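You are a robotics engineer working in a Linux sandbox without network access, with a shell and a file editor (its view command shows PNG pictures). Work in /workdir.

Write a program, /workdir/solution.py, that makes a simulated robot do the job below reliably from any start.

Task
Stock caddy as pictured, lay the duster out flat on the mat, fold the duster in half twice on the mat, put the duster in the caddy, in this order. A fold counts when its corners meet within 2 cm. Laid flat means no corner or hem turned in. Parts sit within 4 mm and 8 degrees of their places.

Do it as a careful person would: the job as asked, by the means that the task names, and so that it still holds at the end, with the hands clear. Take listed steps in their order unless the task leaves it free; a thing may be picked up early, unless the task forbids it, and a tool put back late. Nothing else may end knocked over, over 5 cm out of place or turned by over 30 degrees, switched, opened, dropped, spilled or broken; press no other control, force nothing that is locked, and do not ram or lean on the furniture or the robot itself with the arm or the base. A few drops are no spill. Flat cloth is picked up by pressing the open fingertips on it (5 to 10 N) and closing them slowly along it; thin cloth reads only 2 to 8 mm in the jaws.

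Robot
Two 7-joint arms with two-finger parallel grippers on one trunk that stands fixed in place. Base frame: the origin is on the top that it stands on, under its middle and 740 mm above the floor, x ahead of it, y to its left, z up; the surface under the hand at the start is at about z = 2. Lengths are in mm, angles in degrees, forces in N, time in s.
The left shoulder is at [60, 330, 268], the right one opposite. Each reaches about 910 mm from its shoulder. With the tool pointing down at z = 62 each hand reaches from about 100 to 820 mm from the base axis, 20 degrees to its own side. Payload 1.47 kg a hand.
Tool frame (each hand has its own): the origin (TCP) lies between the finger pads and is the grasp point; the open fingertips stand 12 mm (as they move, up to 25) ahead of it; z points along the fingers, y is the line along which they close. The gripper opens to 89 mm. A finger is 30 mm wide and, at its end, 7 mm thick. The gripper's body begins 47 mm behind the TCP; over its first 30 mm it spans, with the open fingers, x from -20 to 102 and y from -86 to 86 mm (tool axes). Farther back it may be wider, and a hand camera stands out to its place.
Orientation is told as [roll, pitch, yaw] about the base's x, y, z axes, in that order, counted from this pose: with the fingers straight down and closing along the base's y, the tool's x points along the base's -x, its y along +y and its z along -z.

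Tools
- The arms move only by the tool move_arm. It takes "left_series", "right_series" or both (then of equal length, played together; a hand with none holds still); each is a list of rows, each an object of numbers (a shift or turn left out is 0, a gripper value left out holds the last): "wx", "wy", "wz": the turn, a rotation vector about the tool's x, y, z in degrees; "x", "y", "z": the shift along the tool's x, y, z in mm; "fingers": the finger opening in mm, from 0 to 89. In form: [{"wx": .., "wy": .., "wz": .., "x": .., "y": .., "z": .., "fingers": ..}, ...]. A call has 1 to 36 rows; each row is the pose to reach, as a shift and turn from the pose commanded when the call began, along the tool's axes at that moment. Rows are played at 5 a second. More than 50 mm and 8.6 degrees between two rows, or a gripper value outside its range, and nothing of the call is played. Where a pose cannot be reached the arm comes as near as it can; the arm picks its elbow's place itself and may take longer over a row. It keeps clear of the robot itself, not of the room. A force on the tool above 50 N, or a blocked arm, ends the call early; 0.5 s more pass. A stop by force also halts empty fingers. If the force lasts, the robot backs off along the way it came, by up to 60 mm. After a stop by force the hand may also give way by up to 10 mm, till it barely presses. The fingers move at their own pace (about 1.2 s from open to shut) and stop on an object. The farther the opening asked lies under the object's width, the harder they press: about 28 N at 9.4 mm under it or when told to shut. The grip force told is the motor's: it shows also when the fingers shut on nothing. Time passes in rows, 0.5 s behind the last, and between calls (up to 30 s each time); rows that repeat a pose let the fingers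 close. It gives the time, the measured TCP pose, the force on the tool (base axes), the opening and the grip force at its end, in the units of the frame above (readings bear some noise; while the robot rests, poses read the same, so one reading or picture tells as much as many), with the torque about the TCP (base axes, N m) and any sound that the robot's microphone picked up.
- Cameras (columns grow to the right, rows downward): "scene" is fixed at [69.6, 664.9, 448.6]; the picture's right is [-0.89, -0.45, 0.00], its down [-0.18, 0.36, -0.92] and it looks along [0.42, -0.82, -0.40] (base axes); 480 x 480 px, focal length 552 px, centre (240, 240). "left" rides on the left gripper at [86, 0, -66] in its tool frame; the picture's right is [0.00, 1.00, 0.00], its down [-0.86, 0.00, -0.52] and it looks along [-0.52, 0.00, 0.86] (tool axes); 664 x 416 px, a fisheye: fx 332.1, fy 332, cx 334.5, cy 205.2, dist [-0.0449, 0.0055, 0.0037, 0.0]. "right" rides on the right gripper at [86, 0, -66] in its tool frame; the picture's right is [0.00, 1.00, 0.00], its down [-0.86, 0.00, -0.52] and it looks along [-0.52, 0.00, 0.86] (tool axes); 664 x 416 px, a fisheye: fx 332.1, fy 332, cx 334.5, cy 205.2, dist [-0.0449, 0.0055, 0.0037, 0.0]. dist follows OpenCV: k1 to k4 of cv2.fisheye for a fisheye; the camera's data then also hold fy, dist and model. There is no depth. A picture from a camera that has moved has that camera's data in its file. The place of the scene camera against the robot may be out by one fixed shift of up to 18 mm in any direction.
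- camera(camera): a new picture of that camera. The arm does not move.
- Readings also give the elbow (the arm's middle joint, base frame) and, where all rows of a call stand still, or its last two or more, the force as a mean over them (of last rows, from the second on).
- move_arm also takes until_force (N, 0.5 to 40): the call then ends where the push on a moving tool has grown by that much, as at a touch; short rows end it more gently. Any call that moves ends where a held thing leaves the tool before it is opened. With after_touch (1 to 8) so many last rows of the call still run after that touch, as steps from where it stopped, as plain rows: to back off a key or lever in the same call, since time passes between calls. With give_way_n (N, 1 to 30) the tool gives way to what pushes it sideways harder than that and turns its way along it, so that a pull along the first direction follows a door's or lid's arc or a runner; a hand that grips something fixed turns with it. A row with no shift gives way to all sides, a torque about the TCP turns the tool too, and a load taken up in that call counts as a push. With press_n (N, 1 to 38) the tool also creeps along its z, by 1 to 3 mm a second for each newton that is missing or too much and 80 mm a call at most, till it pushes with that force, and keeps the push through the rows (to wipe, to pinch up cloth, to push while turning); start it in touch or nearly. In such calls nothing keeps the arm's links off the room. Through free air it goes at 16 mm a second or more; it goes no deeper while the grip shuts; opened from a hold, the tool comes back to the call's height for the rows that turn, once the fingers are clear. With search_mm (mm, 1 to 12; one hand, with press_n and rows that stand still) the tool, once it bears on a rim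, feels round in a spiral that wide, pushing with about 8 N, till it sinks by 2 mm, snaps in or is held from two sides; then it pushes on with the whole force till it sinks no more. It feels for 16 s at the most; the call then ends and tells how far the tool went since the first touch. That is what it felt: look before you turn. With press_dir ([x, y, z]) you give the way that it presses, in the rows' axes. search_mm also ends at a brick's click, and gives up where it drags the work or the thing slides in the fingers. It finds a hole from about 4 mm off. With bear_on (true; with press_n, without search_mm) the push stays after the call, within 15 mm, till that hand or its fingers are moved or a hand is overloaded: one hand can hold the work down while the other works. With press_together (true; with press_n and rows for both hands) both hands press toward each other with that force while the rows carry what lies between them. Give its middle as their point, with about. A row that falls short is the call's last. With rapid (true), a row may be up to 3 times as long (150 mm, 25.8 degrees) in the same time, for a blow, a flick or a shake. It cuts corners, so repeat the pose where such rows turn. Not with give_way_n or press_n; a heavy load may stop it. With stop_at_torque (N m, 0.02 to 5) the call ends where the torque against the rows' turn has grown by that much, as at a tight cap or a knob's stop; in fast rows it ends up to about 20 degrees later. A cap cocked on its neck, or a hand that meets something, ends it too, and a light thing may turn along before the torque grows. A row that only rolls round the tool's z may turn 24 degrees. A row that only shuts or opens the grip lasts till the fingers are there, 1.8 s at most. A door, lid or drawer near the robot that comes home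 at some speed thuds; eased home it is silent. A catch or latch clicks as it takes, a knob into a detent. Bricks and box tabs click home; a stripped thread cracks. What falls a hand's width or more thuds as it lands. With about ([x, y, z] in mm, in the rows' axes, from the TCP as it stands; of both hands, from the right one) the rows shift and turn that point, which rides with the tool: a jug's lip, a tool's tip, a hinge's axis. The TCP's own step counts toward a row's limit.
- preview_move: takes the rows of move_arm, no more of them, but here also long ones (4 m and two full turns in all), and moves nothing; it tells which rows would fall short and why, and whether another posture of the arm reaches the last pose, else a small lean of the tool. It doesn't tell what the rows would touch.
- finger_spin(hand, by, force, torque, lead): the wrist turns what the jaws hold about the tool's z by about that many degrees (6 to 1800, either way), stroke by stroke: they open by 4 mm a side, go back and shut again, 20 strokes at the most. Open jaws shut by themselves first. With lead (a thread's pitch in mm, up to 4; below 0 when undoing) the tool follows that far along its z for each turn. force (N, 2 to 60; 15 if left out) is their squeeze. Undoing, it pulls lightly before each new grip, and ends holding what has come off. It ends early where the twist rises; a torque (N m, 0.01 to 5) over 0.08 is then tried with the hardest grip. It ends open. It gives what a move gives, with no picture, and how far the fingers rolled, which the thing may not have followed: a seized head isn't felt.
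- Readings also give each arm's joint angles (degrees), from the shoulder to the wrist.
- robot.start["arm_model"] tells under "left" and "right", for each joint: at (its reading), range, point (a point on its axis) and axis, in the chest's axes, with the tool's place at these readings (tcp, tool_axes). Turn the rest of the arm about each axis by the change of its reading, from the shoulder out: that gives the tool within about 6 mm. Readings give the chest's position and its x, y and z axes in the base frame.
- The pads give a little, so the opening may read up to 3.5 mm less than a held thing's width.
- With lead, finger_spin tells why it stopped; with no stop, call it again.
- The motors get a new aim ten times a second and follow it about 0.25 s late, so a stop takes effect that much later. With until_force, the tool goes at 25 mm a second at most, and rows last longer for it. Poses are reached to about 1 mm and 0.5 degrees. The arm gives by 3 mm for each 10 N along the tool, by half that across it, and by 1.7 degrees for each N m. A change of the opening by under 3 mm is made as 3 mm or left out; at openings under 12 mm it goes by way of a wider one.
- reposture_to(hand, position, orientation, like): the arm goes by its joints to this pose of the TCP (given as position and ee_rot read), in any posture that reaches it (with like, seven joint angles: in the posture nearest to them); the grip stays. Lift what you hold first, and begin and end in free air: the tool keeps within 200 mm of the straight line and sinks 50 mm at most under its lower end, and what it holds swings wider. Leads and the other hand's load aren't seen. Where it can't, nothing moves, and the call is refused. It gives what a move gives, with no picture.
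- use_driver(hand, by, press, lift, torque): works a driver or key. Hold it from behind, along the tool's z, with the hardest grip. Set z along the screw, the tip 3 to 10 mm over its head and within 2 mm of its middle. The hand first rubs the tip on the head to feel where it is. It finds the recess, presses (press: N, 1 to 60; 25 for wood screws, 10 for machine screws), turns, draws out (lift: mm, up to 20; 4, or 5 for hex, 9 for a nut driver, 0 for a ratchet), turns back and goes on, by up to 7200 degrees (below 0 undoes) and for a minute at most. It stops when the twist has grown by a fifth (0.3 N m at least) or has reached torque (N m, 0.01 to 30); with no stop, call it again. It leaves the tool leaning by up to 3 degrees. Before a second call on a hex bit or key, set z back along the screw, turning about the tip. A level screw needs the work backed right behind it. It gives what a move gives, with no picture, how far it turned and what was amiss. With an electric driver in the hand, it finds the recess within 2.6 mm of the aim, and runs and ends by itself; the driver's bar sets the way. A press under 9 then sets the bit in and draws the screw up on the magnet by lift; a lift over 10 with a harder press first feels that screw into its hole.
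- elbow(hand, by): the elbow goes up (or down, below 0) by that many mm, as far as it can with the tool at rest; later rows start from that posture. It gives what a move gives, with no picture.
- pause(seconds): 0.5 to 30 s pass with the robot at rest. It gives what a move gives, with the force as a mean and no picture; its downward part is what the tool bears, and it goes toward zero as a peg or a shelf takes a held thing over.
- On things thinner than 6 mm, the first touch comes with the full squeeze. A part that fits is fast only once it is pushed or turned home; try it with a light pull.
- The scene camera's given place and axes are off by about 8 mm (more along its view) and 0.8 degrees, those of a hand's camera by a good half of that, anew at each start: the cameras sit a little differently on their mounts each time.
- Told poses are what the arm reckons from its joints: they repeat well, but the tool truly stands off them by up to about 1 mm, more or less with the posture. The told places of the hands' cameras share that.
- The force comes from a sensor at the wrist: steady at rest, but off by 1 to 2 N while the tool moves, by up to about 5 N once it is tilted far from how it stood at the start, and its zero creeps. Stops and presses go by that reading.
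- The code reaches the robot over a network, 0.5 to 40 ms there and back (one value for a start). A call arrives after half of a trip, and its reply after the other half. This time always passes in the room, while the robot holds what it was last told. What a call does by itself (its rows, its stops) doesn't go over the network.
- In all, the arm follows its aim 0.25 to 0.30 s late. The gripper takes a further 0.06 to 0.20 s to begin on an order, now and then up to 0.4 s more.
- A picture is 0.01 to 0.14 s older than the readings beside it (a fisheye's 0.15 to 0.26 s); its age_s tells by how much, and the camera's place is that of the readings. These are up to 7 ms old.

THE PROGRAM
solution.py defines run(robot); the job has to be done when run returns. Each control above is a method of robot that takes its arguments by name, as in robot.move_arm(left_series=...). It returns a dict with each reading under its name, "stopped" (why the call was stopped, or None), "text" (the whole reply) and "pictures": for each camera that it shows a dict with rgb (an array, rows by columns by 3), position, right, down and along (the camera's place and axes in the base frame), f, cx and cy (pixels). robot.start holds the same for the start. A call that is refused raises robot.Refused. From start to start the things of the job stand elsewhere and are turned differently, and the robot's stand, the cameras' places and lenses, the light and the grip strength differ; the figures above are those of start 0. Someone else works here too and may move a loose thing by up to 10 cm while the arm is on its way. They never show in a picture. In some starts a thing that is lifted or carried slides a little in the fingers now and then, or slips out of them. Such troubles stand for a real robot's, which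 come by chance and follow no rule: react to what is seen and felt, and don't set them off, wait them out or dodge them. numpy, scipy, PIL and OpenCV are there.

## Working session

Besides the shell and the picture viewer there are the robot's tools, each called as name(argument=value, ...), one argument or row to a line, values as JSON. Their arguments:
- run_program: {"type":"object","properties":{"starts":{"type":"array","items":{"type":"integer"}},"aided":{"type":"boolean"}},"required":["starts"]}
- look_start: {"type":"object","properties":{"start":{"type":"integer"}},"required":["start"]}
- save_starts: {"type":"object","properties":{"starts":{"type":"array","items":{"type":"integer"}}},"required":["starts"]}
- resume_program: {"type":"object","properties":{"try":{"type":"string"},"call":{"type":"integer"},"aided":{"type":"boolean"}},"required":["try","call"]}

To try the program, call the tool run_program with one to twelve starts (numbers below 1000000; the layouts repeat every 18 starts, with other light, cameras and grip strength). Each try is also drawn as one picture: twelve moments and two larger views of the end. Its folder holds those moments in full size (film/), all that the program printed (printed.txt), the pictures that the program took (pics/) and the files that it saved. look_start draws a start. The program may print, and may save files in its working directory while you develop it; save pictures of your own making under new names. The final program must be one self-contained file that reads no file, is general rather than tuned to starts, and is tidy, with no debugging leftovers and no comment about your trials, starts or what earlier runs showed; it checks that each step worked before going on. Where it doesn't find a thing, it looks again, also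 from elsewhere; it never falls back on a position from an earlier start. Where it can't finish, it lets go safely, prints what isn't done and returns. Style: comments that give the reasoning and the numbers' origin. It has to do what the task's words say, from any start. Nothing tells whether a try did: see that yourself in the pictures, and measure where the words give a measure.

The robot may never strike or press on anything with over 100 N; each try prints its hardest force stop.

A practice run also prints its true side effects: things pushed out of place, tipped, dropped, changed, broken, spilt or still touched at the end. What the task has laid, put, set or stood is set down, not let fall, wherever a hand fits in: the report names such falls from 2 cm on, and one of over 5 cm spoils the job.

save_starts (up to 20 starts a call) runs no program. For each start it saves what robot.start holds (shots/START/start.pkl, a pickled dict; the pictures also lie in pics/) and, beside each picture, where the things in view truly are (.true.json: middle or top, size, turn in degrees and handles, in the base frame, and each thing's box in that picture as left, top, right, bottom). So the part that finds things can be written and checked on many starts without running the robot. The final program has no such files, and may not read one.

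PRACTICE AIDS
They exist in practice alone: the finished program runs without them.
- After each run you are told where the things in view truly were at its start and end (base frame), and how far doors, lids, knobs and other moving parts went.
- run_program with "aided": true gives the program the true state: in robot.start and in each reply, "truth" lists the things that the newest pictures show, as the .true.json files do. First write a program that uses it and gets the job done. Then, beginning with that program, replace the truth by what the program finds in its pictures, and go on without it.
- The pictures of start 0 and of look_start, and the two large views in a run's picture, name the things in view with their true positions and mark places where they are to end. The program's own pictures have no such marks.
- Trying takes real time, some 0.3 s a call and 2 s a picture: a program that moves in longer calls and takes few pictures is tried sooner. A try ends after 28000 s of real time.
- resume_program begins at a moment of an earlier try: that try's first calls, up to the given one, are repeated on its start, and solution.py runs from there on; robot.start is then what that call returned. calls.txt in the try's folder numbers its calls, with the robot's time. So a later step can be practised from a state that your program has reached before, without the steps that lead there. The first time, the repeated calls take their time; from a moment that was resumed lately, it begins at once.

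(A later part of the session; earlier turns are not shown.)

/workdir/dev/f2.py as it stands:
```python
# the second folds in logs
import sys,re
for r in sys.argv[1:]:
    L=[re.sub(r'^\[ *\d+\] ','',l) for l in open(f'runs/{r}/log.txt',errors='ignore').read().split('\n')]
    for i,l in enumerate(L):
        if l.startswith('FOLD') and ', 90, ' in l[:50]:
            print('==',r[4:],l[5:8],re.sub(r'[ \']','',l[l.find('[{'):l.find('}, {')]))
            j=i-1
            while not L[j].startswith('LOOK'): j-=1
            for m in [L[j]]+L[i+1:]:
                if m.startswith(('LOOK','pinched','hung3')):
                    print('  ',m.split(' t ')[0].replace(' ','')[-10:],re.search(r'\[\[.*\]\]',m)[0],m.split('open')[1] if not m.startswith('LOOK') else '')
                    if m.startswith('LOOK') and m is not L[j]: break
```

run_program(
  starts=[1,2,3,4,5,7,8,9,11,13,14,15],
  aided=true,
)

```text
start 1: the program ran to its end; ended at 1565 s after 682 calls; force stops 0; side effects: duster is still touched; picture: runs/062_start1/film.png
truly, at the start (base frame, mm): screen spray middle [513.0, 117.0, 58.0], turned -50.0 degrees; swab tube middle [437.0, 57.0, 45.0], turned -144.0 degrees; air blower middle [530.0, 0.0, 54.0], turned -174.0 degrees; keyboard brush middle [448.0, 274.0, 48.0], turned -112.0 degrees; putty pot middle [414.0, -9.0, 30.0], turned -168.0 degrees; duster middle [224.0, 112.0, 17.0], its own corners [[336.0, 105.0, 1.0], [279.0, 57.0, 5.0], [128.0, 122.0, 2.0], [194.0, 207.0, 10.0]], 27% lying open; mat top [347.0, -250.0, 2.0], turned -90.0 degrees; caddy top [288.0, -575.0, 4.0], turned -90.0 degrees; leaflet middle [641.0, -255.0, 133.0], turned -91.0 degrees; caddy middle [317.0, -575.0, 15.0], turned -90.0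 degrees
truly, at the end (base frame, mm): screen spray middle [415.0, -484.0, 62.0], turned -90.0 degrees; swab tube middle [414.0, -528.0, 49.0], turned -164.0 degrees; air blower middle [415.0, -578.0, 58.0], turned 176.0 degrees; keyboard brush middle [414.0, -626.0, 52.0], turned -142.0 degrees; putty pot middle [415.0, -667.0, 34.0], turned 162.0 degrees; duster middle [386.0, -212.0, 5.0], its own corners [[519.0, -298.0, 3.0], [268.0, -338.0, 2.0], [251.0, -83.0, 4.0], [514.0, -77.0, 11.0]], 92% lying open; mat top [347.0, -250.0, 2.0], turned -90.0 degrees; caddy top [288.0, -575.0, 4.0], turned -90.0 degrees; red t-shirt middle [348.0, 487.0, 30.0], its own corners (two of the hem, then the upper outer ends) [[313.0, 498.0, 2.0], [323.0, 556.0, 2.0], [304.0, 519.0, 23.0], [383.0, 487.0, 2.0]], the middle of its top edge [381.0, 551.0, 2.0], 21% lying open; leaflet middle [641.0, -255.0, 133.0], turned -91.0 degrees
Trying again: the fingers missed the pack's spine

start 2: the program ran to its end; ended at 854 s after 386 calls; force stops 0; side effects: none; picture: runs/062_start2/film.png
truly, at the start (base frame, mm): screen spray middle [302.0, 315.0, 58.0], turned -14.0 degrees; swab tube middle [376.0, 29.0, 45.0], turned -26.0 degrees; air blower middle [520.0, 182.0, 54.0], turned -3.0 degrees; keyboard brush middle [458.0, 77.0, 48.0], turned -132.0 degrees; putty pot middle [393.0, 108.0, 30.0], turned -130.0 degrees; duster middle [209.0, 108.0, 17.0], its own corners [[311.0, 153.0, 11.0], [273.0, 82.0, 23.0], [110.0, 74.0, 1.0], [196.0, 190.0, 1.0]], 25% lying open; mat top [297.0, -200.0, 2.0], turned -90.0 degrees; caddy top [238.0, -525.0, 4.0], turned -90.0 degrees; leaflet middle [587.0, -209.0, 133.0], turned -89.0 degrees
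truly, at the end (base frame, mm): screen spray middle [365.0, -436.0, 62.0], turned -43.0 degrees; swab tube middle [364.0, -479.0, 49.0], turned -63.0 degrees; air blower middle [363.0, -529.0, 58.0], turned -33.0 degrees; keyboard brush middle [364.0, -576.0, 52.0], turned -152.0 degrees; putty pot middle [363.0, -618.0, 34.0], turned -160.0 degrees; duster middle [231.0, -522.0, 9.0], its own corners [[154.0, -465.0, 5.0], [189.0, -460.0, 13.0], [178.0, -447.0, 14.0], [162.0, -455.0, 8.0]], 27% lying open; mat top [297.0, -200.0, 2.0], turned -90.0 degrees; caddy top [238.0, -525.0, 4.0], turned -90.0 degrees; red t-shirt middle [298.0, 537.0, 30.0], its own corners (two of the hem, then the upper outer ends) [[263.0, 548.0, 2.0], [273.0, 606.0, 2.0], [254.0, 569.0, 23.0], [333.0, 537.0, 2.0]], the middle of its top edge [331.0, 601.0, 2.0], 21% lying open; caddy middle [267.0, -525.0, 15.0], turned -90.0 degrees; leaflet middle [587.0, -209.0, 133.0], turned -89.0 degrees
Trying again: the right hand did not arrive: stopped in row 5 (right hand): the held thing left the tool; the commanded pose is now the measured one

start 3: the program ran to its end; ended at 1378 s after 600 calls; force stops 0; side effects: none; picture: runs/062_start3/film.png
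truly, at the start (base frame, mm): screen spray middle [316.0, 107.0, 58.0], turned 93.0 degrees; swab tube middle [219.0, 12.0, 45.0], turned 12.0 degrees; air blower middle [447.0, 208.0, 54.0], turned 157.0 degrees; keyboard brush middle [273.0, 51.0, 48.0], turned 146.0 degrees; putty pot middle [423.0, 44.0, 30.0], turned -61.0 degrees; duster middle [155.0, 106.0, 19.0], its own corners [[242.0, 178.0, 14.0], [228.0, 104.0, 1.0], [74.0, 55.0, 1.0], [88.0, 169.0, 1.0]], 25% lying open; mat top [297.0, -200.0, 2.0], turned -90.0 degrees; caddy top [238.0, -525.0, 4.0], turned -90.0 degrees; leaflet middle [591.0, -241.0, 133.0], turned -88.0 degrees; caddy middle [267.0, -525.0, 15.0], turned -90.0 degrees
truly, at the end (base frame, mm): screen spray middle [365.0, -435.0, 62.0], turned 83.0 degrees; swab tube middle [364.0, -478.0, 49.0], turned -68.0 degrees; air blower middle [364.0, -528.0, 58.0], turned 127.0 degrees; keyboard brush middle [364.0, -576.0, 52.0], turned 117.0 degrees; putty pot middle [364.0, -617.0, 34.0], turned -91.0 degrees; duster middle [474.0, 120.0, 6.0], its own corners [[511.0, 304.0, 4.0], [559.0, 45.0, 4.0], [307.0, 36.0, 4.0], [537.0, 61.0, 16.0]], 44% lying open; mat top [297.0, -200.0, 2.0], turned -90.0 degrees; caddy top [238.0, -525.0, 4.0], turned -90.0 degrees; caddy middle [267.0, -525.0, 15.0], turned -90.0 degrees; red t-shirt middle [298.0, 537.0, 30.0], its own corners (two of the hem, then the upper outer ends) [[263.0, 548.0, 2.0], [273.0, 606.0, 2.0], [254.0, 569.0, 23.0], [333.0, 537.0, 2.0]], the middle of its top edge [331.0, 601.0, 2.0], 21% lying open; leaflet middle [591.0, -241.0, 133.0], turned -88.0 degrees

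start 4: the program ran to its end; ended at 1592 s after 671 calls; force stops 0; side effects: none; picture: runs/062_start4/film.png
truly, at the start (base frame, mm): screen spray middle [639.0, 163.0, 58.0], turned 112.0 degrees; swab tube middle [412.0, 263.0, 45.0], turned 108.0 degrees; air blower middle [398.0, 18.0, 54.0], turned -117.0 degrees; keyboard brush middle [681.0, 22.0, 48.0], turned 88.0 degrees; putty pot middle [487.0, 105.0, 30.0], turned 70.0 degrees; duster middle [248.0, 19.0, 16.0], its own corners [[351.0, 48.0, 1.0], [299.0, -10.0, 20.0], [159.0, -67.0, 1.0], [164.0, 65.0, 16.0]], 26% lying open; mat top [347.0, -250.0, 2.0], turned -90.0 degrees; caddy top [288.0, -575.0, 4.0], turned -90.0 degrees; leaflet middle [646.0, -270.0, 133.0], turned -90.0 degrees; caddy middle [317.0, -575.0, 15.0], turned -90.0 degrees; red t-shirt middle [348.0, 487.0, 30.0], its own corners (two of the hem, then the upper outer ends) [[313.0, 498.0, 2.0], [323.0, 556.0, 2.0], [304.0, 519.0, 23.0], [383.0, 487.0, 2.0]], the middle of its top edge [381.0, 551.0, 2.0], 21% lying open
truly, at the end (base frame, mm): screen spray middle [414.0, -486.0, 62.0], turned 81.0 degrees; swab tube middle [413.0, -529.0, 49.0], turned 78.0 degrees; air blower middle [413.0, -579.0, 58.0], turned -147.0 degrees; keyboard brush middle [413.0, -626.0, 52.0], turned 58.0 degrees; putty pot middle [413.0, -666.0, 34.0], turned 40.0 degrees; duster middle [376.0, -149.0, 15.0], its own corners [[323.0, -190.0, 2.0], [347.0, -221.0, 2.0], [325.0, -233.0, 2.0], [289.0, -139.0, 10.0]], 29% lying open; mat top [347.0, -250.0, 2.0], turned -90.0 degrees; caddy top [288.0, -575.0, 4.0], turned -90.0 degrees; leaflet middle [645.0, -277.0, 133.0], turned -90.0 degrees; caddy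 middle [317.0, -575.0, 15.0], turned -90.0 degrees

start 5: the program ran to its end; ended at 1618 s after 731 calls; force stops 0; side effects: duster is still touched; picture: runs/062_start5/film.png
truly, at the start (base frame, mm): screen spray middle [312.0, -22.0, 58.0], turned 38.0 degrees; swab tube middle [454.0, -39.0, 45.0], turned -116.0 degrees; air blower middle [446.0, 91.0, 54.0], turned -1.0 degrees; keyboard brush middle [609.0, 34.0, 48.0], turned -100.0 degrees; putty pot middle [508.0, 129.0, 30.0], turned 136.0 degrees; duster middle [162.0, 76.0, 20.0], its own corners [[237.0, 144.0, 1.0], [235.0, 60.0, 25.0], [74.0, 38.0, 2.0], [86.0, 127.0, 4.0]], 24% lying open; mat top [347.0, -250.0, 2.0], turned -90.0 degrees; caddy top [288.0, -575.0, 4.0], turned -90.0 degrees; leaflet middle [638.0, -245.0, 133.0], turned -91.0 degrees; caddy middle [317.0, -575.0, 15.0], turned -90.0 degrees
truly, at the end (base frame, mm): screen spray middle [415.0, -485.0, 62.0], turned 8.0 degrees; swab tube middle [415.0, -528.0, 49.0], turned -146.0 degrees; air blower middle [416.0, -578.0, 58.0], turned -31.0 degrees; keyboard brush middle [415.0, -626.0, 52.0], turned 81.0 degrees; putty pot middle [414.0, -667.0, 34.0], turned -56.0 degrees; duster middle [349.0, -171.0, 5.0], its own corners [[226.0, -237.0, 4.0], [472.0, -236.0, 4.0], [473.0, -237.0, 6.0], [227.0, -239.0, 7.0]], 47% lying open; mat top [347.0, -250.0, 2.0], turned -90.0 degrees; caddy top [289.0, -575.0, 4.0], turned -90.0 degrees; leaflet middle [638.0, -245.0, 133.0], turned -91.0 degrees; caddy middle [318.0, -575.0, 15.0], turned -90.0 degrees
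Trying again: the right hand did not arrive: stopped in row 7 (right hand): the held thing left the tool; the commanded pose is now the measured one

start 7: the program ran to its end; ended at 1445 s after 636 calls; force stops 0; side effects: none; picture: runs/062_start7/film.png
truly, at the start (base frame, mm): screen spray middle [451.0, 214.0, 58.0], turned 72.0 degrees; swab tube middle [540.0, 110.0, 45.0], turned -105.0 degrees; air blower middle [470.0, 146.0, 54.0], turned -159.0 degrees; keyboard brush middle [340.0, 80.0, 48.0], turned -101.0 degrees; putty pot middle [552.0, 161.0, 30.0], turned 98.0 degrees; duster middle [253.0, 138.0, 20.0], its own corners [[342.0, 182.0, 5.0], [339.0, 108.0, 11.0], [184.0, 137.0, 2.0], [229.0, 216.0, 1.0]], 23% lying open; mat top [347.0, -150.0, 2.0], turned -90.0 degrees; caddy top [288.0, -475.0, 4.0], turned -90.0 degrees; leaflet middle [640.0, -164.0, 133.0], turned -89.0 degrees
truly, at the end (base frame, mm): screen spray middle [414.0, -385.0, 62.0], turned 42.0 degrees; swab tube middle [415.0, -428.0, 49.0], turned -115.0 degrees; air blower middle [415.0, -478.0, 58.0], turned 171.0 degrees; keyboard brush middle [415.0, -526.0, 52.0], turned -131.0 degrees; putty pot middle [414.0, -567.0, 34.0], turned 68.0 degrees; duster middle [346.0, -69.0, 5.0], its own corners [[207.0, -131.0, 3.0], [209.0, -131.0, 2.0], [487.0, -131.0, 2.0], [478.0, -135.0, 8.0]], 50% lying open; mat top [347.0, -150.0, 2.0], turned -90.0 degrees; caddy top [288.0, -475.0, 4.0], turned -90.0 degrees; leaflet middle [640.0, -164.0, 133.0], turned -89.0 degrees
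Trying again: there is no room to lay the duster down
Trying again: the fingers missed the pack's spine
Trying again: left and right hand did not arrive: stopped in row 4 (right hand): the held thing left the tool; the commanded pose is now the measured one

start 8: the program ran to its end; ended at 1451 s after 641 calls; force stops 0; side effects: none; picture: runs/062_start8/film.png
truly, at the start (base frame, mm): screen spray middle [401.0, -34.0, 58.0], turned -29.0 degrees; swab tube middle [242.0, -8.0, 45.0], turned 78.0 degrees; air blower middle [375.0, 93.0, 54.0], turned 99.0 degrees; keyboard brush middle [462.0, 99.0, 48.0], turned 77.0 degrees; putty pot middle [582.0, 49.0, 30.0], turned -84.0 degrees; duster middle [148.0, 68.0, 19.0], its own corners [[236.0, 132.0, 19.0], [211.0, 48.0, 18.0], [78.0, 25.0, 1.0], [62.0, 120.0, 6.0]], 23% lying open; mat top [297.0, -250.0, 2.0], turned -90.0 degrees; caddy top [238.0, -575.0, 4.0], turned -90.0 degrees; leaflet middle [594.0, -267.0, 133.0], turned -91.0 degrees; caddy middle [267.0, -575.0, 15.0], turned -90.0 degrees
truly, at the end (base frame, mm): screen spray middle [364.0, -486.0, 62.0], turned -59.0 degrees; swab tube middle [364.0, -530.0, 49.0], turned 46.0 degrees; air blower middle [364.0, -578.0, 58.0], turned 58.0 degrees; keyboard brush middle [364.0, -627.0, 52.0], turned 47.0 degrees; putty pot middle [364.0, -668.0, 34.0], turned -4.0 degrees; duster middle [308.0, -152.0, 6.0], its own corners [[170.0, -219.0, 4.0], [196.0, -214.0, 2.0], [449.0, -211.0, 3.0], [441.0, -220.0, 7.0]], 49% lying open; mat top [297.0, -250.0, 2.0], turned -90.0 degrees; caddy top [238.0, -575.0, 4.0], turned -90.0 degrees; leaflet middle [603.0, -270.0, 133.0], turned -90.0 degrees; caddy middle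 [267.0, -575.0, 15.0], turned -90.0 degrees
Trying again: the right hand did not arrive: stopped in row 7 (right hand): the held thing left the tool; the commanded pose is now the measured one
Trying again: the duster slipped out

start 9: the program ran to its end; ended at 1376 s after 618 calls; force stops 0; side effects: duster is still touched; picture: runs/062_start9/film.png
truly, at the start (base frame, mm): screen spray middle [289.0, 102.0, 58.0], turned -68.0 degrees; swab tube middle [301.0, 206.0, 45.0], turned 130.0 degrees; air blower middle [363.0, 276.0, 54.0], turned -91.0 degrees; keyboard brush middle [255.0, 13.0, 48.0], turned -136.0 degrees; putty pot middle [492.0, 124.0, 30.0], turned -142.0 degrees; duster middle [98.0, 125.0, 17.0], its own corners [[162.0, 186.0, 1.0], [172.0, 107.0, 19.0], [18.0, 69.0, 2.0], [10.0, 177.0, 1.0]], 25% lying open; mat top [247.0, -200.0, 2.0], turned -90.0 degrees; caddy top [188.0, -525.0, 4.0], turned -90.0 degrees; leaflet middle [546.0, -220.0, 133.0], turned -90.0 degrees; caddy middle [217.0, -525.0, 15.0], turned -90.0 degrees
truly, at the end (base frame, mm): screen spray middle [315.0, -435.0, 62.0], turned -98.0 degrees; duster middle [248.0, -58.0, 6.0], its own corners [[362.0, -92.0, 2.0], [112.0, -149.0, 10.0], [119.0, 19.0, 1.0], [392.0, -1.0, 1.0]], 66% lying open; mat top [247.0, -200.0, 2.0], turned -90.0 degrees; caddy top [188.0, -525.0, 4.0], turned -90.0 degrees; leaflet middle [522.0, -310.0, 133.0], turned -89.0 degrees; caddy middle [217.0, -525.0, 15.0], turned -90.0 degrees
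Trying again: the duster slipped out
Trying again: left and right hand did not arrive: stopped in row 3 (right hand): the held thing left the tool; the commanded pose is now the measured one

start 11: the program ran to its end; ended at 1518 s after 689 calls; force stops 0; side effects: duster is still touched; picture: runs/062_start11/film.png
truly, at the start (base frame, mm): screen spray middle [361.0, 156.0, 58.0], turned 170.0 degrees; swab tube middle [501.0, 218.0, 45.0], turned -132.0 degrees; air blower middle [475.0, 103.0, 54.0], turned -172.0 degrees; keyboard brush middle [462.0, 329.0, 48.0], turned 70.0 degrees; putty pot middle [610.0, 136.0, 30.0], turned -42.0 degrees; duster middle [212.0, 166.0, 19.0], its own corners [[318.0, 201.0, 17.0], [274.0, 137.0, 19.0], [102.0, 106.0, 1.0], [194.0, 235.0, 1.0]], 24% lying open; mat top [347.0, -150.0, 2.0], turned -90.0 degrees; caddy top [288.0, -475.0, 4.0], turned -90.0 degrees; leaflet middle [637.0, -175.0, 133.0], turned -89.0 degrees; red t-shirt middle [348.0, 587.0, 30.0], its own corners (two of the hem, then the upper outer ends) [[313.0, 598.0, 2.0], [323.0, 656.0, 2.0], [304.0, 619.0, 23.0], [383.0, 587.0, 2.0]], the middle of its top edge [381.0, 651.0, 2.0], 21% lying open
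truly, at the end (base frame, mm): screen spray middle [415.0, -386.0, 62.0], turned 140.0 degrees; swab tube middle [415.0, -428.0, 49.0], turned -161.0 degrees; air blower middle [414.0, -478.0, 58.0], turned 158.0 degrees; keyboard brush middle [415.0, -526.0, 52.0], turned 41.0 degrees; putty pot middle [414.0, -568.0, 34.0], turned -95.0 degrees; duster middle [318.0, 27.0, 11.0], its own corners [[432.0, 104.0, 2.0], [311.0, 13.0, 2.0], [269.0, -112.0, 3.0], [236.0, 151.0, 8.0]], 47% lying open; mat top [347.0, -150.0, 2.0], turned -90.0 degrees; caddy top [288.0, -475.0, 4.0], turned -90.0 degrees; leaflet middle [638.0, -179.0, 133.0], turned -89.0 degrees
Trying again: the right hand did not arrive: stopped in row 6 (right hand): the held thing left the tool; the commanded pose is now the measured one
Trying again: the fingers missed the pack's spine

start 13: the program ran to its end; ended at 1439 s after 640 calls; force stops 0; side effects: duster is still touched; picture: runs/062_start13/film.png
truly, at the start (base frame, mm): screen spray middle [345.0, -16.0, 58.0], turned 110.0 degrees; swab tube middle [438.0, 96.0, 45.0], turned -79.0 degrees; air blower middle [413.0, -50.0, 54.0], turned -97.0 degrees; keyboard brush middle [628.0, 64.0, 48.0], turned -94.0 degrees; putty pot middle [513.0, -37.0, 30.0], turned -97.0 degrees; duster middle [220.0, 88.0, 18.0], its own corners [[310.0, 153.0, 20.0], [288.0, 84.0, 19.0], [145.0, 25.0, 1.0], [180.0, 157.0, 1.0]], 23% lying open; mat top [347.0, -250.0, 2.0], turned -90.0 degrees; caddy top [288.0, -575.0, 4.0], turned -90.0 degrees; leaflet middle [646.0, -270.0, 133.0], turned -90.0 degrees; caddy middle [317.0, -575.0, 15.0], turned -90.0 degrees
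truly, at the end (base frame, mm): screen spray middle [415.0, -485.0, 62.0], turned 81.0 degrees; swab tube middle [415.0, -530.0, 49.0], turned -109.0 degrees; air blower middle [415.0, -579.0, 58.0], turned -127.0 degrees; keyboard brush middle [414.0, -627.0, 52.0], turned -121.0 degrees; putty pot middle [415.0, -668.0, 34.0], turned 153.0 degrees; duster middle [469.0, 119.0, 3.0], its own corners [[342.0, -22.0, 1.0], [328.0, 242.0, 1.0], [591.0, 264.0, 9.0], [613.0, -2.0, 4.0]], 94% lying open; mat top [347.0, -250.0, 2.0], turned -90.0 degrees; caddy top [288.0, -575.0, 4.0], turned -90.0 degrees; red t-shirt middle [348.0, 487.0, 30.0], its own corners (two of the hem, then the upper outer ends) [[313.0, 498.0, 2.0], [323.0, 556.0, 2.0], [304.0, 519.0, 23.0], [383.0, 487.0, 2.0]], the middle of its top edge [381.0, 551.0, 2.0], 21% lying open; leaflet middle [646.0, -270.0, 133.0], turned -90.0 degrees
Trying again: the fingers missed the pack's spine

start 14: the program ran to its end; ended at 1482 s after 654 calls; force stops 0; side effects: duster is still touched; picture: runs/062_start14/film.png
truly, at the start (base frame, mm): screen spray middle [335.0, 95.0, 58.0], turned 109.0 degrees; swab tube middle [411.0, 176.0, 45.0], turned -103.0 degrees; air blower middle [541.0, 204.0, 54.0], turned -69.0 degrees; keyboard brush middle [560.0, 301.0, 48.0], turned 58.0 degrees; putty pot middle [438.0, 118.0, 30.0], turned 111.0 degrees; duster middle [201.0, 198.0, 15.0], its own corners [[306.0, 178.0, 1.0], [238.0, 148.0, 25.0], [93.0, 191.0, 2.0], [187.0, 294.0, 1.0]], 27% lying open; mat top [347.0, -150.0, 2.0], turned -90.0 degrees; caddy top [288.0, -475.0, 4.0], turned -90.0 degrees; leaflet middle [645.0, -152.0, 133.0], turned -89.0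 degrees
truly, at the end (base frame, mm): screen spray middle [415.0, -386.0, 62.0], turned 79.0 degrees; swab tube middle [414.0, -429.0, 49.0], turned -133.0 degrees; air blower middle [415.0, -479.0, 58.0], turned -98.0 degrees; keyboard brush middle [413.0, -527.0, 52.0], turned 28.0 degrees; putty pot middle [414.0, -567.0, 34.0], turned 82.0 degrees; duster middle [344.0, -182.0, 94.0], its own corners [[482.0, -166.0, 28.0], [213.0, -180.0, 26.0], [207.0, -202.0, 37.0], [470.0, -174.0, 39.0]], 10% lying open; mat top [347.0, -150.0, 2.0], turned -90.0 degrees; caddy top [288.0, -475.0, 4.0], turned -90.0 degrees; leaflet middle [645.0, -152.0, 133.0], turned -89.0 degrees; caddy middle [317.0, -475.0, 15.0], turned -90.0 degrees
Trying again: left and right hand did not arrive: stopped in row 21 (right hand): the held thing left the tool; the commanded pose is now the measured one

start 15: the program ran to its end; ended at 1568 s after 706 calls; force stops 0; side effects: duster is still touched; picture: runs/062_start15/film.png
truly, at the start (base frame, mm): screen spray middle [437.0, 348.0, 58.0], turned -55.0 degrees; swab tube middle [612.0, 85.0, 45.0], turned 15.0 degrees; air blower middle [429.0, 108.0, 54.0], turned 77.0 degrees; keyboard brush middle [480.0, 181.0, 48.0], turned 108.0 degrees; putty pot middle [672.0, 184.0, 30.0], turned -115.0 degrees; duster middle [176.0, 164.0, 15.0], its own corners [[274.0, 212.0, 1.0], [240.0, 146.0, 28.0], [85.0, 114.0, 2.0], [93.0, 213.0, 1.0]], 26% lying open; mat top [347.0, -150.0, 2.0], turned -90.0 degrees; caddy top [288.0, -475.0, 4.0], turned -90.0 degrees; leaflet middle [646.0, -187.0, 133.0], turned -90.0 degrees
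truly, at the end (base frame, mm): screen spray middle [414.0, -385.0, 62.0], turned -85.0 degrees; swab tube middle [414.0, -428.0, 49.0], turned -25.0 degrees; air blower middle [414.0, -478.0, 58.0], turned 57.0 degrees; keyboard brush middle [414.0, -527.0, 52.0], turned 78.0 degrees; putty pot middle [413.0, -568.0, 34.0], turned -145.0 degrees; duster middle [395.0, 124.0, 11.0], its own corners [[361.0, 234.0, 4.0], [498.0, 202.0, 1.0], [507.0, 42.0, 16.0], [298.0, 41.0, 10.0]], 47% lying open; mat top [347.0, -150.0, 2.0], turned -90.0 degrees; caddy top [288.0, -475.0, 4.0], turned -90.0 degrees; leaflet middle [646.0, -187.0, 133.0], turned -90.0 degrees
Trying again: left hand did not arrive: stopped in row 4 (left hand): the held thing left the tool; the commanded pose is now the measured one
```

```bash
cd /workdir; python3 dev/cs.py $(ls runs | grep ^062_)
```

```text
== 062_start1
=.26@240 TRAIL [2.7] =.33@276 Pf:B11/A44 [3.1,2.3] =.47@346 Pn:/ [1.7,2.1] =.45@406 Pf:B25C33/A34D41 [2.1,2.1] =.56@468 Pn:/D20 [2.3,2.1] =.63@539 Pm:A38/D23 [2.1,2.1] =.89@625 S3 =.96@659 I13 =.95@691 DRAW =.93@717 I13 =.93@735 Pm:B25/A38 [2.1,2.1] =.88@795 S3 =.96@836 I2 =.96@866 DRAW =.98@894 FOLD [2.7,2.7] =.49@953{13,12} 1[0,-1]0.983 FOLD [4.0,4.0] =.25@1010{22,18,30,21,26,23} 2[2,8]0.95 REHEARSE [9.7] =.23@1053{48,49,41,42,46,29} 2[-5,10]0.878 STOW [2.3] !the fingers missed the pack's  =.21@1090{43,50,37,44,43,30} 2[-5,-2]0.879 REDO =.22@1093 TRAIL [2.1] =.31@1127 Pn:D22/A39C45 [7.6,2.7] =.68@1198 Pf:C32/B24 [2.1,2.1] =.88@1265 S0- I12 =.91@1299 S0- Pm:D16/A31 [2.1,2.3] =.78@1360 S3 =.87@1401 I03 =.89@1445 DRAW =.90@1475 DRAW =.89@1501 I0123 TIMEUP
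== 062_start11
=.23@363 TRAIL [4.3] =.37@404 Pn:C36/D27 [2.2,4.0] =.88@464 S2 =.92@493 DRAW =.96@513 FOLD [2.9,2.9] =.48@576{9,10} 1[-3,1]0.983 FOLD [4.0,8.6] =.27@642{30,14,50,59,38,70} 2[8,28]0.859 REDO =.28@646 TRAIL [2.2] =.34@680 Pn:C41D47/D50 [2.2,4.0] =.63@756 Pm:D31/A50 [2.2,4.0] =.67@836 Pf:C33/B31 [1.4,2.5] [2.9] =.91@923 S0 =.96@964 I2 =.96@982 Pm:C41/B39 [2.2,2.5] =.88@1046 S3 =.95@1086 DRAW =.96@1106 FOLD [2.5,2.9] =.48@1167{8,4} 1[-2,-2]0.986 FOLD [4.3,4.0] =.25@1230{10,16,25,2,12,18} 2[-0,5]0.975 REHEARSE [9.7] =.26@1280{33,73,26,60,55,57} 2[4,26]0.837 STOW [2.5] !the fingers missed the pack's  =.25@1332{32,75,25,86,67,55} 2[7,40]0.743 REDO =.26@1335 TRAIL [2.2] =.27@1371 Pn:A20B40/D35 [2.5,3.6] =.36@1440 Pn:B34/ [2.5,3.6] =.45@1503 Pf:B40/A14 TIMEUP
== 062_start13
=.22@230 TRAIL [5.6] =.33@270 Pf:D28/ [1.9,1.9] =.59@357 Pn:A32/C19B31 [2.4,1.9] =.81@419 S2 =.87@454 Pm:A31/B31 [2.4,1.9] =.78@522 S3 =.83@553 I0 =.20@587 Pn:/D18 [6.7,4.5] =.28@663 Pf:C33/A37B54 [2.4,6.7] =.49@727 Pn:B28/A35 [2.4,2.4] =.86@791 S2 =.91@821 I02 =.83@852 Pm:C42/D39 [2.4,2.4] =.88@914 S3 =.95@947 DRAW =.97@974 S1 =.98@1015 FOLD [2.4,2.4] =.49@1074{10,7} 1[0,1]0.975 FOLD [3.5,4.5] =.25@1133{5,4,21,26,24,23} 2[1,3]0.97 REHEARSE [8.3] =.25@1178{8,57,25,41,42,25} 2[18,21]0.762 STOW [2.4] !the fingers missed the pack's  =.25@1219{12,83,52,52,51,41} 2[19,29]0.721 REDO =.26@1222 TRAIL [1.6] =.31@1256 Pn:/A32B38 [2.4,1.6] =.57@1323 Pf:C36/B32 [1.6,2.4] =.85@1380 S0 =.93@1413 Pm:D31/A30 TIMEUP
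== 062_start14
=.26@248 TRAIL [3.5] =.34@290 Pf:A38D48/ [3.1,2.7] =.56@358 Pn:A34D47/B31 [2.3,3.1] !left and right hand did not ar =.94@428 I13 =.93@471 DRAW =.96@493 I1 =.96@522 S1 =.99@552 DRAW =.98@578 FOLD [2.7,2.3] =.49@638{8,9} 1[-3,6]0.977 FOLD [2.0,2.7] =.33@695{83,21} 2[18,92]0.705 REDO =.34@698 TRAIL [2.0] =.23@741 Pn:B25A31/D44C59 [1.6,3.5] =.38@804 Pf:B50/ [1.2,3.5] [2.3] =.48@890 Pn:B40/A42 [2.0,1.6] =.87@953 S2 =.95@982 DRAW =.95@1004 FOLD [2.7,2.3] =.48@1059{8,2} 1[-3,-1]0.977 FOLD [2.3,2.3] =.33@1117{11,63,73} 2[36,68]0.699 REDO =.34@1121 TRAIL [2.0] =.27@1161 Pn:B39A48/C44A47B57 [1.6,4.7] =.63@1226 Pf:C30/D33 [1.6,2.3] =.87@1285 S0- I2 =.89@1305 S0- Pm:C41/D40 [2.3,2.3] =.84@1377 S3 =.94@1418 DRAW =.96@1437 FOLD [2.3,2.3] TIMEUP
== 062_start15
=.24@279 TRAIL [2.8] =.35@319 Pf:A48/ [6.8,2.5] =.32@384 Pn:D30/C33 [2.5,2.5] =.39@454 Pf:A50/D29 [2.5,2.5] =.73@515 Pm:B16/C29 [2.5,1.9] =.87@576 S3 =.92@616 I3 =.94@646 DRAW =.95@668 I3 =.95@686 Pm:D39/C36 [2.5,1.9] =.88@754 S3 =.96@794 I2 =.96@823 DRAW =.96@849 I2 =.96@876 S1 =.98@914 DRAW =.97@933 S2 =.98@961 Pm:A39/D38 [2.5,1.6] =.90@1025 S3 =.97@1054 I1 =.96@1072 DRAW =.96@1098 I1 =.95@1127 Pm:B24/A39 [1.9,2.5] =.86@1196 S3 =.97@1237 DRAW =.97@1256 FOLD [2.8,2.5] =.48@1320{22,12} 1[-1,-3]0.985 FOLD [3.7,2.8] =.27@1376{64,64,23,20,77,52} 2[20,21]0.807 REDO =.27@1380 TRAIL [7.8] !left hand did not arrive: stop =.27@1410 TRAIL [2.8] =.23@1451 Pn:D30A45/B2C32 [1.6,2.5] =.35@1521 Pn:/B11C30 [1.9,2.5] TIMEUP
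== 062_start2
=.24@270 TRAIL [5.2] =.35@317 Pn:B41/ [2.0,2.4] =.66@390 Pn:A41/B41 [2.0,2.0] =.89@454 S2 =.96@487 I3 =.94@514 Pm:D38/C35 [2.0,2.4] =.86@570 S3 =.95@610 DRAW =.97@637 FOLD [2.8,2.8] =.49@698{5,5} 1[-1,-1]0.984 FOLD [4.4,2.8] =.25@752{19,5,9,12,13,14} 2[1,3]0.978 REHEARSE [4.4] =.25@802{19,5,18,5,21,5} 2[1,3]0.97 STOW [4.0] =.26@852{13,17,36,19,31,28} 2[7,14]0.889 DONE
== 062_start3
=.24@200 TRAIL [4.0] =.37@245 Pn:B31/C8 [2.1,3.2] =.71@313 Pf:B33/A33 [2.5,1.5] [2.9] =.86@399 S0- I2 =.88@419 S0- Pm:C20/D31 [6.8,2.5] =.81@477 S3 =.86@523 I3 =.86@542 I3 =.86@560 S2- S1 =.96@597 DRAW =.94@624 Pm:A37/D36 [2.1,2.1] =.92@678 S3 =.97@720 DRAW =.98@750 FOLD [2.5,2.9] =.49@816{5,6} 1[-2,2]0.982 FOLD [4.4,4.4] =.26@878{9,34,2,36,35,8} 2[6,16]0.907 REDO =.27@882 TRAIL [0.0] [3.6] =.28@957 Pf:/ [6.1,2.1] =.41@1021 Pn:A26D46/C31B44 [1.5,2.1] [4.0] =.39@1111 Pn:A37/C30 [3.2,2.5] =.39@1177 Pn:A36/C31 [2.9,2.5] =.36@1249 Pf:/B9D34 [2.5,5.5] =.42@1316 Pf:A33/B14D29 [2.5,3.6] TIMEUP
== 062_start4
=.25@287 TRAIL [1.9] =.43@331 Pn:C36/D41 [1.9,2.4] =.84@406 S2 =.97@439 Pm:D31/A34 [1.9,2.4] =.79@508 S3 =.86@544 Pf:C21/B22 [2.4,1.9] =.76@610 S0 =.78@649 Pm:D30/A32 [1.6,1.9] =.73@722 Pf:C19/B21 [2.4,2.4] =.67@789 Pm:D30/A23 [2.4,2.4] =.78@850 S3 =.82@892 I0 =.82@918 Pf:C31/B32 [2.4,2.4] =.79@982 S0 =.89@1021 I3 =.88@1048 Pm:C42/B43 [2.4,2.4] =.76@1121 S3 =.88@1160 I12 =.87@1204 Pn:D44/A32 [0.0,2.4] [2.7] =.75@1298 Pm:C38/B39 [2.4,1.9] =.80@1369 S3 =.89@1410 DRAW =.97@1437 I1 =.97@1466 FOLD [2.7,2.7] =.49@1528{19,7} 1[-0,1]0.976 FOLD [1.9,2.7] =.28@1585{62,25,39,43} 2[24,35]0.769 REDO =.29@1588 TRAIL TIMEUP
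== 062_start5
=.23@342 TRAIL [1.9] =.43@385 Pn:C37B55/D19 [1.5,4.6] [2.7] =.77@479 S2 =.82@514 I3 =.82@540 Pm:B37/A40 [1.9,1.9] =.87@603 S3 =.95@644 I2 =.89@674 DRAW =.96@701 I2 =.97@728 DRAW =.98@756 FOLD [2.7,2.7] =.48@817{3,21} 1[-2,-2]0.986 FOLD [4.2,2.7] =.29@870{72,86,35,26,86,82} 2[22,27]0.828 REDO =.29@873 TRAIL [3.0] =.23@914 Pn:D55A59/C26B37 [3.4,2.3] =.51@981 Pf:D28/C34 [3.0,2.3] =.53@1047 Pn:A57/B25 [1.9,4.2] =.63@1115 Pf:D20/C30 [0.0,2.3] [2.3] =.85@1203 S0 =.94@1238 I3 =.95@1265 Pm:A34/B32 [2.3,2.3] =.83@1327 S3 =.92@1367 DRAW =.92@1398 DRAW =.91@1424 S0 =.94@1457 S2 =.96@1490 S3- S1 =.97@1526 FOLD [2.7,2.7] =.48@1590{4,3} 1[-1,-4]0.989 FOLD TIMEUP
== 062_start7
=.23@226 TRAIL [3.6] =.40@260 Pn:B40/C33 [2.4,7.2] =.75@331 Pm:C52/D40 [2.0,1.6] =.66@413 Pf:B30/A34 [2.0,2.4] =.88@481 S0 =.94@512 I2 =.93@530 DRAW =.94@549 I2 =.93@567 Pm:B39/A38 [2.4,2.0] !there is no room to lay the du =.40@652 Pn:D32C36/B30 [2.4,2.0] =.60@711 Pm:C29/B31 [2.4,2.4] =.81@768 S3 =.98@809 DRAW =.97@829 FOLD [2.8,2.4] =.48@890{7,28} 1[-1,-3]0.977 FOLD [3.6,7.6] =.26@948{13,27,7,30,31,8} 2[2,8]0.951 REHEARSE [10.0] =.24@998{30,61,32,57,77,42} 2[8,11]0.832 STOW [2.8] !the fingers missed the pack's  =.23@1044{28,59,31,46,67,43} 2[2,10]0.835 REDO =.23@1047 TRAIL [3.2] =.22@1089 Pn:D58/C22D27A31 [1.6,7.6] !left and right hand did not ar =.26@1163 TRAIL [2.8] =.32@1204 Pf:C30B55/ [2.4,2.0] =.56@1272 Pn:C30/A25D27 [2.4,2.0] =.89@1333 S2 =.97@1367 DRAW =.97@1386 FOLD [2.4,2.4] TIMEUP
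== 062_start8
=.22@296 TRAIL [4.4] =.23@339 Pf:D30/C33 [3.1,4.4] =.33@407 Pn:A25/B12C32 [3.7,2.4] =.37@475 Pf:B23D33/ [2.4,4.8] =.36@539 Pf:B22D32/ [3.1,4.4] =.36@608 Pf:B20D34/ [4.1,6.1] =.39@676 Pf:/B27D38 [2.4,4.8] =.50@742 Pn:A56/ [4.4,3.7] =.43@807 Pf:B21D31/C41 [2.0,4.8] =.68@868 Pm:A32/D35 [2.4,2.4] =.89@941 S3 =.95@982 I2 =.95@1010 DRAW =.95@1039 S1 =.47@1079 Pf:B39/D50 [2.0,1.7] !the duster slipped out =.37@1146 Pn:C20A29/D39 [7.1,2.4] =.74@1218 Pm:A38/D39 [2.4,2.0] =.80@1279 S3 =.90@1313 DRAW =.95@1340 S1 =.98@1378 FOLD [2.7,2.7] =.48@1444{27,13} 1[-1,0]0.975 FOLD TIMEUP
== 062_start9
=.25@228 TRAIL [2.3] =.43@274 Pn:B59/A26C32 [5.6,5.9] !the duster slipped out =.41@356 TRAIL [3.3] =.50@404 Pn:/B33 [6.3,2.0] =.62@473 Pn:D14/ [5.6,5.6] =.72@539 Pf:C29/B30 [2.3,1.7] =.91@604 S0 =.96@640 I2 =.94@658 Pf:C33/B30 [2.3,6.3] !left and right hand did not ar =.93@710 I2 =.93@730 Pn:D34/A33 [2.3,2.0] =.79@793 S2- Pf:C32/B30 [2.3,2.3] =.87@864 S0 =.96@896 I2 =.77@915 Pf:C33/B30 [2.3,2.3] =.93@978 S0 =.98@1012 I2 =.72@1032 Pf:C32/B31 [2.3,1.7] =.89@1092 S0 =.97@1128 I2 =.59@1147 Pn:D36/A34 [5.3,0.7] [2.0] =.69@1235 Pn:D33/A40 [1.7,2.3] =.73@1296 Pm:D31/A22 [0.0,2.3] [2.6] TIMEUP
```

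```bash
cd /workdir && python3 dev/f2.py 062_start1 062_start11 062_start13 062_start3 062_start7 062_start2 062_start14 062_start15 062_start5 | cut -c1-200
```

```text
== start1 (7, [{l:([341,-108,28],270),r:([341,-231,28],90)
   LOOK0.49 [[205,-237,7],[472,-226,14],[475,-236,20],[210,-233,18]] 
   14.1,12.8] [[230,-235,6],[444,-226,14],[447,-236,20],[240,-232,17]]  4.0 4.0
   hung3 [[269,-230,17],[294,-225,37],[299,-238,34],[255,-236,41]]  4.0 4.0
   LOOK0.25 [[308,-229,8],[337,-222,4],[331,-239,2],[325,-232,21]] 
== start11 (7, [{l:([343,-12,28],270),r:([343,-132,28],90)
   LOOK0.48 [[202,-138,7],[211,-137,7],[485,-134,6],[476,-137,4]] 
   12.2,12.2] [[233,-138,5],[241,-139,5],[456,-135,6],[442,-138,3]]  4.0 8.6
   hung3 [[263,-165,29],[271,-122,3],[291,-132,3],[276,-159,42]]  4.0 3.6
   LOOK0.27 [[326,-171,3],[298,-130,10],[304,-140,2],[356,-168,5]] 
== start11 (7, [{l:([342,-10,27],269),r:([342,-132,28],89)
   LOOK0.48 [[481,-134,2],[473,-136,3],[203,-137,3],[207,-136,3]] 
   12.2,13.0] [[458,-132,2],[447,-132,4],[233,-136,4],[234,-136,3]]  4.3 4.0
   hung3 [[281,-155,14],[285,-158,30],[261,-167,32],[265,-164,26]]  4.3 4.0
   LOOK0.25 [[313,-159,2],[336,-167,8],[320,-167,8],[318,-166,7]] 
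== start13 (7, [{l:([342,-108,28],270),r:([342,-231,28],90)
   LOOK0.49 [[480,-237,2],[211,-236,3],[204,-238,2],[476,-234,11]] 
   13.1,14.4] [[458,-233,2],[237,-236,2],[235,-239,4],[450,-232,12]]  3.5 4.5
   hung3 [[285,-229,18],[263,-229,26],[266,-237,32],[293,-231,31]]  3.5 4.5
   LOOK0.25 [[342,-228,2],[328,-236,15],[326,-239,16],[346,-231,2]] 
== start3 (7, [{l:([294,-40,28],269),r:([293,-161,28],89)
   LOOK0.49 [[154,-169,3],[158,-167,2],[432,-164,6],[428,-168,9]] 
   13.1,13.7] [[184,-168,4],[185,-166,2],[410,-159,7],[403,-165,9]]  4.4 4.4
   hung3 [[217,-216,31],[217,-211,25],[245,-178,5],[247,-211,27]]  4.4 4.4
   LOOK0.26 [[270,-218,4],[270,-217,2],[250,-189,2],[277,-213,2]] 
== start7 (7, [{l:([343,-6,28],269),r:([342,-128,28],89)
   LOOK0.48 [[481,-134,9],[480,-133,2],[207,-106,2],[210,-134,2]] 
   13.2,14.8] [[454,-134,8],[453,-132,2],[234,-104,2],[237,-131,2]]  3.6 7.6
   hung3 [[300,-159,26],[278,-157,25],[284,-130,16],[273,-163,33]]  3.6 4.8
   LOOK0.26 [[326,-161,2],[323,-157,7],[310,-134,3],[320,-160,14]] 
== start2 (11 [{l:([290,-64,28],270),r:([290,-178,28],90)
   LOOK0.49 [[427,-190,8],[158,-188,5],[153,-187,4],[426,-188,4]] 
   12.4,12.8] [[414,-190,8],[173,-189,6],[168,-188,4],[414,-188,3]]  4.4 2.8
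   hung3 [[243,-221,29],[214,-217,34],[215,-217,26],[239,-207,22]]  4.4 2.8
   LOOK0.25 [[278,-220,2],[272,-219,9],[267,-219,8],[264,-208,4]] 
== start14 (7, [{l:([342,-10,28],270),r:([343,-130,28],90)
   LOOK0.49 [[487,-135,3],[479,-137,4],[202,-136,12],[210,-139,8]] 
   12.5,13.3] [[483,-128,3],[465,-135,2],[219,-134,15],[216,-135,8]]  2.0 2.7
   hung3 [[351,-25,4],[276,-152,28],[262,-164,30],[248,-51,4]]  2.0 2.7
   LOOK0.33 [[354,-26,2],[326,-151,4],[321,-170,10],[280,11,2]] 
== start14 (7, [{l:([344,-10,28],270),r:([345,-131,28],90)
   LOOK0.48 [[207,-138,3],[209,-140,10],[482,-136,5],[482,-137,3]] 
   12.5,12.9] [[215,-134,3],[225,-136,15],[467,-131,3],[479,-127,3]]  2.3 2.3
   hung3 [[297,-120,2],[255,-162,32],[290,-164,27],[318,-19,2]]  2.3 2.3
   LOOK0.33 [[283,-110,2],[321,-160,4],[329,-167,4],[325,-5,2]] 
== start15 (7, [{l:([344,-9,28],269),r:([342,-130,28],89)
   LOOK0.48 [[207,-133,2],[480,-139,2],[477,-138,14],[213,-125,22]] 
   13.6,13.6] [[217,-130,2],[474,-134,2],[463,-140,12],[228,-124,23]]  3.7 2.8
   hung3 [[313,-106,2],[324,-111,2],[303,-167,33],[252,-156,38]]  3.7 2.8
   LOOK0.27 [[301,-96,2],[323,-103,2],[332,-166,2],[327,-153,17]] 
== start5 (7, [{l:([345,-107,28],270),r:([345,-228,28],90)
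   LOOK0.48 [[210,-235,6],[460,-221,22],[475,-233,13],[208,-237,8]] 
   31.2,31.5] [[217,-233,6],[454,-217,19],[465,-230,9],[222,-236,6]]  4.2 2.7
   hung3 [[293,-183,2],[301,-174,7],[276,-228,31],[273,-231,29]]  3.4 2.7
   LOOK0.29 [[290,-166,3],[321,-149,2],[347,-229,18],[321,-230,16]] 
== start5 (7, [{l:([345,-108,28],270),r:([346,-229,28],90)
   LOOK0.48 [[211,-236,5],[482,-236,5],[485,-237,6],[210,-238,8]] 
```

```bash
cd /workdir && for r in 2 1 13; do echo == $r; sed -n '/REHEARSE/,/REDO\|DONE/p' runs/062_start$r/log.txt | grep -v "^\[ *[0-9]*\]     \|relocate\|squared" | sed 's/^\[ *[0-9]*\] //; s/ AB .* top/ top/; s/ q \[.*//' | cut -c1-210; done
```

```text
== 2
REHEARSE -1
  spine tips from 5.6 to 5.0 T [0.05 0.07 0.  ] t=771.5 right [382.4, -151.1, 29.6] [1.9, -0.2, 89.9] F [1.6, -0.3, 5.1] open 15.9 3.2
pinched [4.4] from [15.9] t 779 [[268,-217,2],[262,-215,9],[258,-216,7],[256,-204,3]] top 26 0.25 open 88.4 4.4
hung t 786 [[245,-218,15],[217,-216,17],[220,-217,11],[233,-211,9]] top 151 0.07 open 88.4 4.0
down t 790 [[270,-225,3],[254,-217,9],[251,-219,8],[253,-216,5]] top 25 0.24 open 88.4 4.0
released t 792 [[270,-225,3],[255,-217,9],[251,-219,8],[253,-216,5]] top 19 0.26 open 88.4 38.0
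LOOK 0.25 t 802 [[270,-225,3],[255,-217,9],[251,-219,8],[253,-216,5]] top 19 0.26 open 88.4 38.0
  PACK 2 [1. 3.] 0.97
STOW (-1, -90, 15, 0, 6) [{'r': ([378, -150, 27], -269, array([-0.,  2.]))}, {'r': ([239, -526, 290], -360, array([0., 0.]))}, {'r': ([239, -572, 38], -360, array([0., 0.]))}]
  spine tips from 5.3 to 5.0 T [0.03 0.05 0.  ] t=822.5 right [366.4, -149.8, 29.6] [1.8, -0.2, 91.2] F [0.6, -0.8, 5.5] open 15.6 2.4
pinched [4.0] from [15.6] t 826 [[262,-221,3],[253,-211,11],[245,-214,8],[246,-211,4]] top 33 0.23 open 88.4 4.0
lifted t 831 [[306,-224,149],[274,-202,161],[284,-207,144],[305,-217,142]] top 282 0.09 open 88.4 4.0
hung t 839 [[156,-457,56],[200,-407,64],[184,-416,49],[167,-452,48]] top 186 0.1 open 88.4 3.6
down t 843 [[154,-465,5],[188,-462,13],[178,-447,14],[162,-455,9]] top 37 0.24 open 88.4 3.6
released t 845 [[154,-465,5],[189,-461,13],[178,-447,14],[162,-455,8]] top 32 0.27 open 88.4 37.6
LOOK 0.26 t 852 [[154,-465,5],[189,-460,13],[178,-447,14],[162,-455,8]] top 32 0.27 open 88.4 88.8
  PACK 2 [ 7. 14.] 0.889
DONE 851.5
== 1
REHEARSE -1
  spine tips from 4.5 to 4.0 T [ 0.13  0.11 -0.01] t=1027.0 right [433.3, -171.8, 28.6] [2.0, -0.2, 87.3] F [1.0, -1.0, 5.1] open 16.8 2.1
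pinched [9.7] from [16.8] t 1030 [[303,-226,8],[332,-221,5],[327,-237,2],[323,-227,23]] top 26 0.25 open 88.8 9.7
hung t 1037 [[285,-196,6],[326,-201,11],[291,-241,22],[255,-186,26]] top 152 0.14 open 88.8 8.8
down t 1041 [[290,-194,6],[331,-194,12],[307,-236,2],[325,-214,34]] top 51 0.23 open 88.8 9.2
released t 1043 [[290,-193,6],[331,-194,12],[307,-236,2],[324,-213,33]] top 48 0.24 open 88.8 38.0
LOOK 0.23 t 1053 [[290,-193,6],[331,-194,12],[307,-236,2],[324,-213,33]] top 48 0.24 open 88.8 38.0
  PACK 2 [-5. 10.] 0.878
STOW (-1, -90, 15, 0, 6) [{'r': ([426, -171, 27], -270, array([-0.,  2.]))}, {'r': ([289, -574, 290], -360, array([0., 0.]))}, {'r': ([289, -620, 38], -360, array([0., 0.]))}]
  spine tips from 4.5 to 3.8 T [ 0.15  0.12 -0.01] t=1073.3 right [414.9, -171.0, 28.4] [1.9, -0.1, 90.0] F [0.3, -0.6, 5.7] open 16.4 0.7
pinched [2.3] from [16.4] t 1076 [[288,-192,7],[327,-193,12],[303,-235,3],[322,-212,33]] top 52 0.21 open 88.8 2.3
TROUBLE the fingers missed the pack's spine
LOOK 0.21 t 1090 [[288,-193,7],[325,-192,13],[300,-234,4],[316,-209,36]] top 48 0.23 open 88.8 40.3
  PACK 2 [-5. -2.] 0.879
REDO
== 13
REHEARSE -1
  spine tips from 5.6 to 5.3 T [ 0.14 -0.01 -0.02] t=1150.2 right [434.5, -168.0, 29.9] [1.8, -0.1, 91.6] F [0.3, -1.1, 4.6] open 14.7 2.3
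pinched [8.3] from [14.7] t 1153 [[343,-229,2],[330,-239,11],[332,-242,13],[348,-235,2]] top 32 0.22 open 88.8 8.3
hung t 1160 [[323,-213,2],[307,-210,2],[233,-220,39],[300,-235,18]] top 153 0.12 open 88.8 2.4
down t 1165 [[332,-211,2],[308,-209,2],[346,-250,2],[331,-214,9]] top 33 0.26 open 88.8 2.4
released t 1167 [[332,-211,2],[307,-209,2],[345,-251,2],[331,-214,9]] top 34 0.26 open 88.8 38.1
LOOK 0.25 t 1178 [[332,-211,2],[307,-209,2],[345,-251,2],[330,-214,9]] top 33 0.26 open 88.8 38.1
  PACK 2 [18. 21.] 0.762
STOW (-1, -90, 15, 0, 6) [{'r': ([427, -168, 27], -268, array([-0.,  2.]))}, {'r': ([290, -574, 290], -360, array([0., 0.]))}, {'r': ([290, -621, 38], -360, array([0., 0.]))}]
  spine tips from 5.7 to 5.4 T [ 0.1  -0.06 -0.01] t=1198.1 right [415.5, -169.0, 30.0] [1.9, 0.1, 90.9] F [0.1, -1.4, 5.2] open 15.2 2.1
pinched [2.4] from [15.2] t 1205 [[335,-212,2],[286,-214,2],[354,-260,2],[325,-214,4]] top 38 0.26 open 88.8 2.4
TROUBLE the fingers missed the pack's spine
LOOK 0.25 t 1219 [[334,-212,2],[282,-213,2],[350,-260,2],[323,-216,4]] top 34 0.27 open 88.8 39.7
  PACK 2 [19. 29.] 0.721
REDO
```

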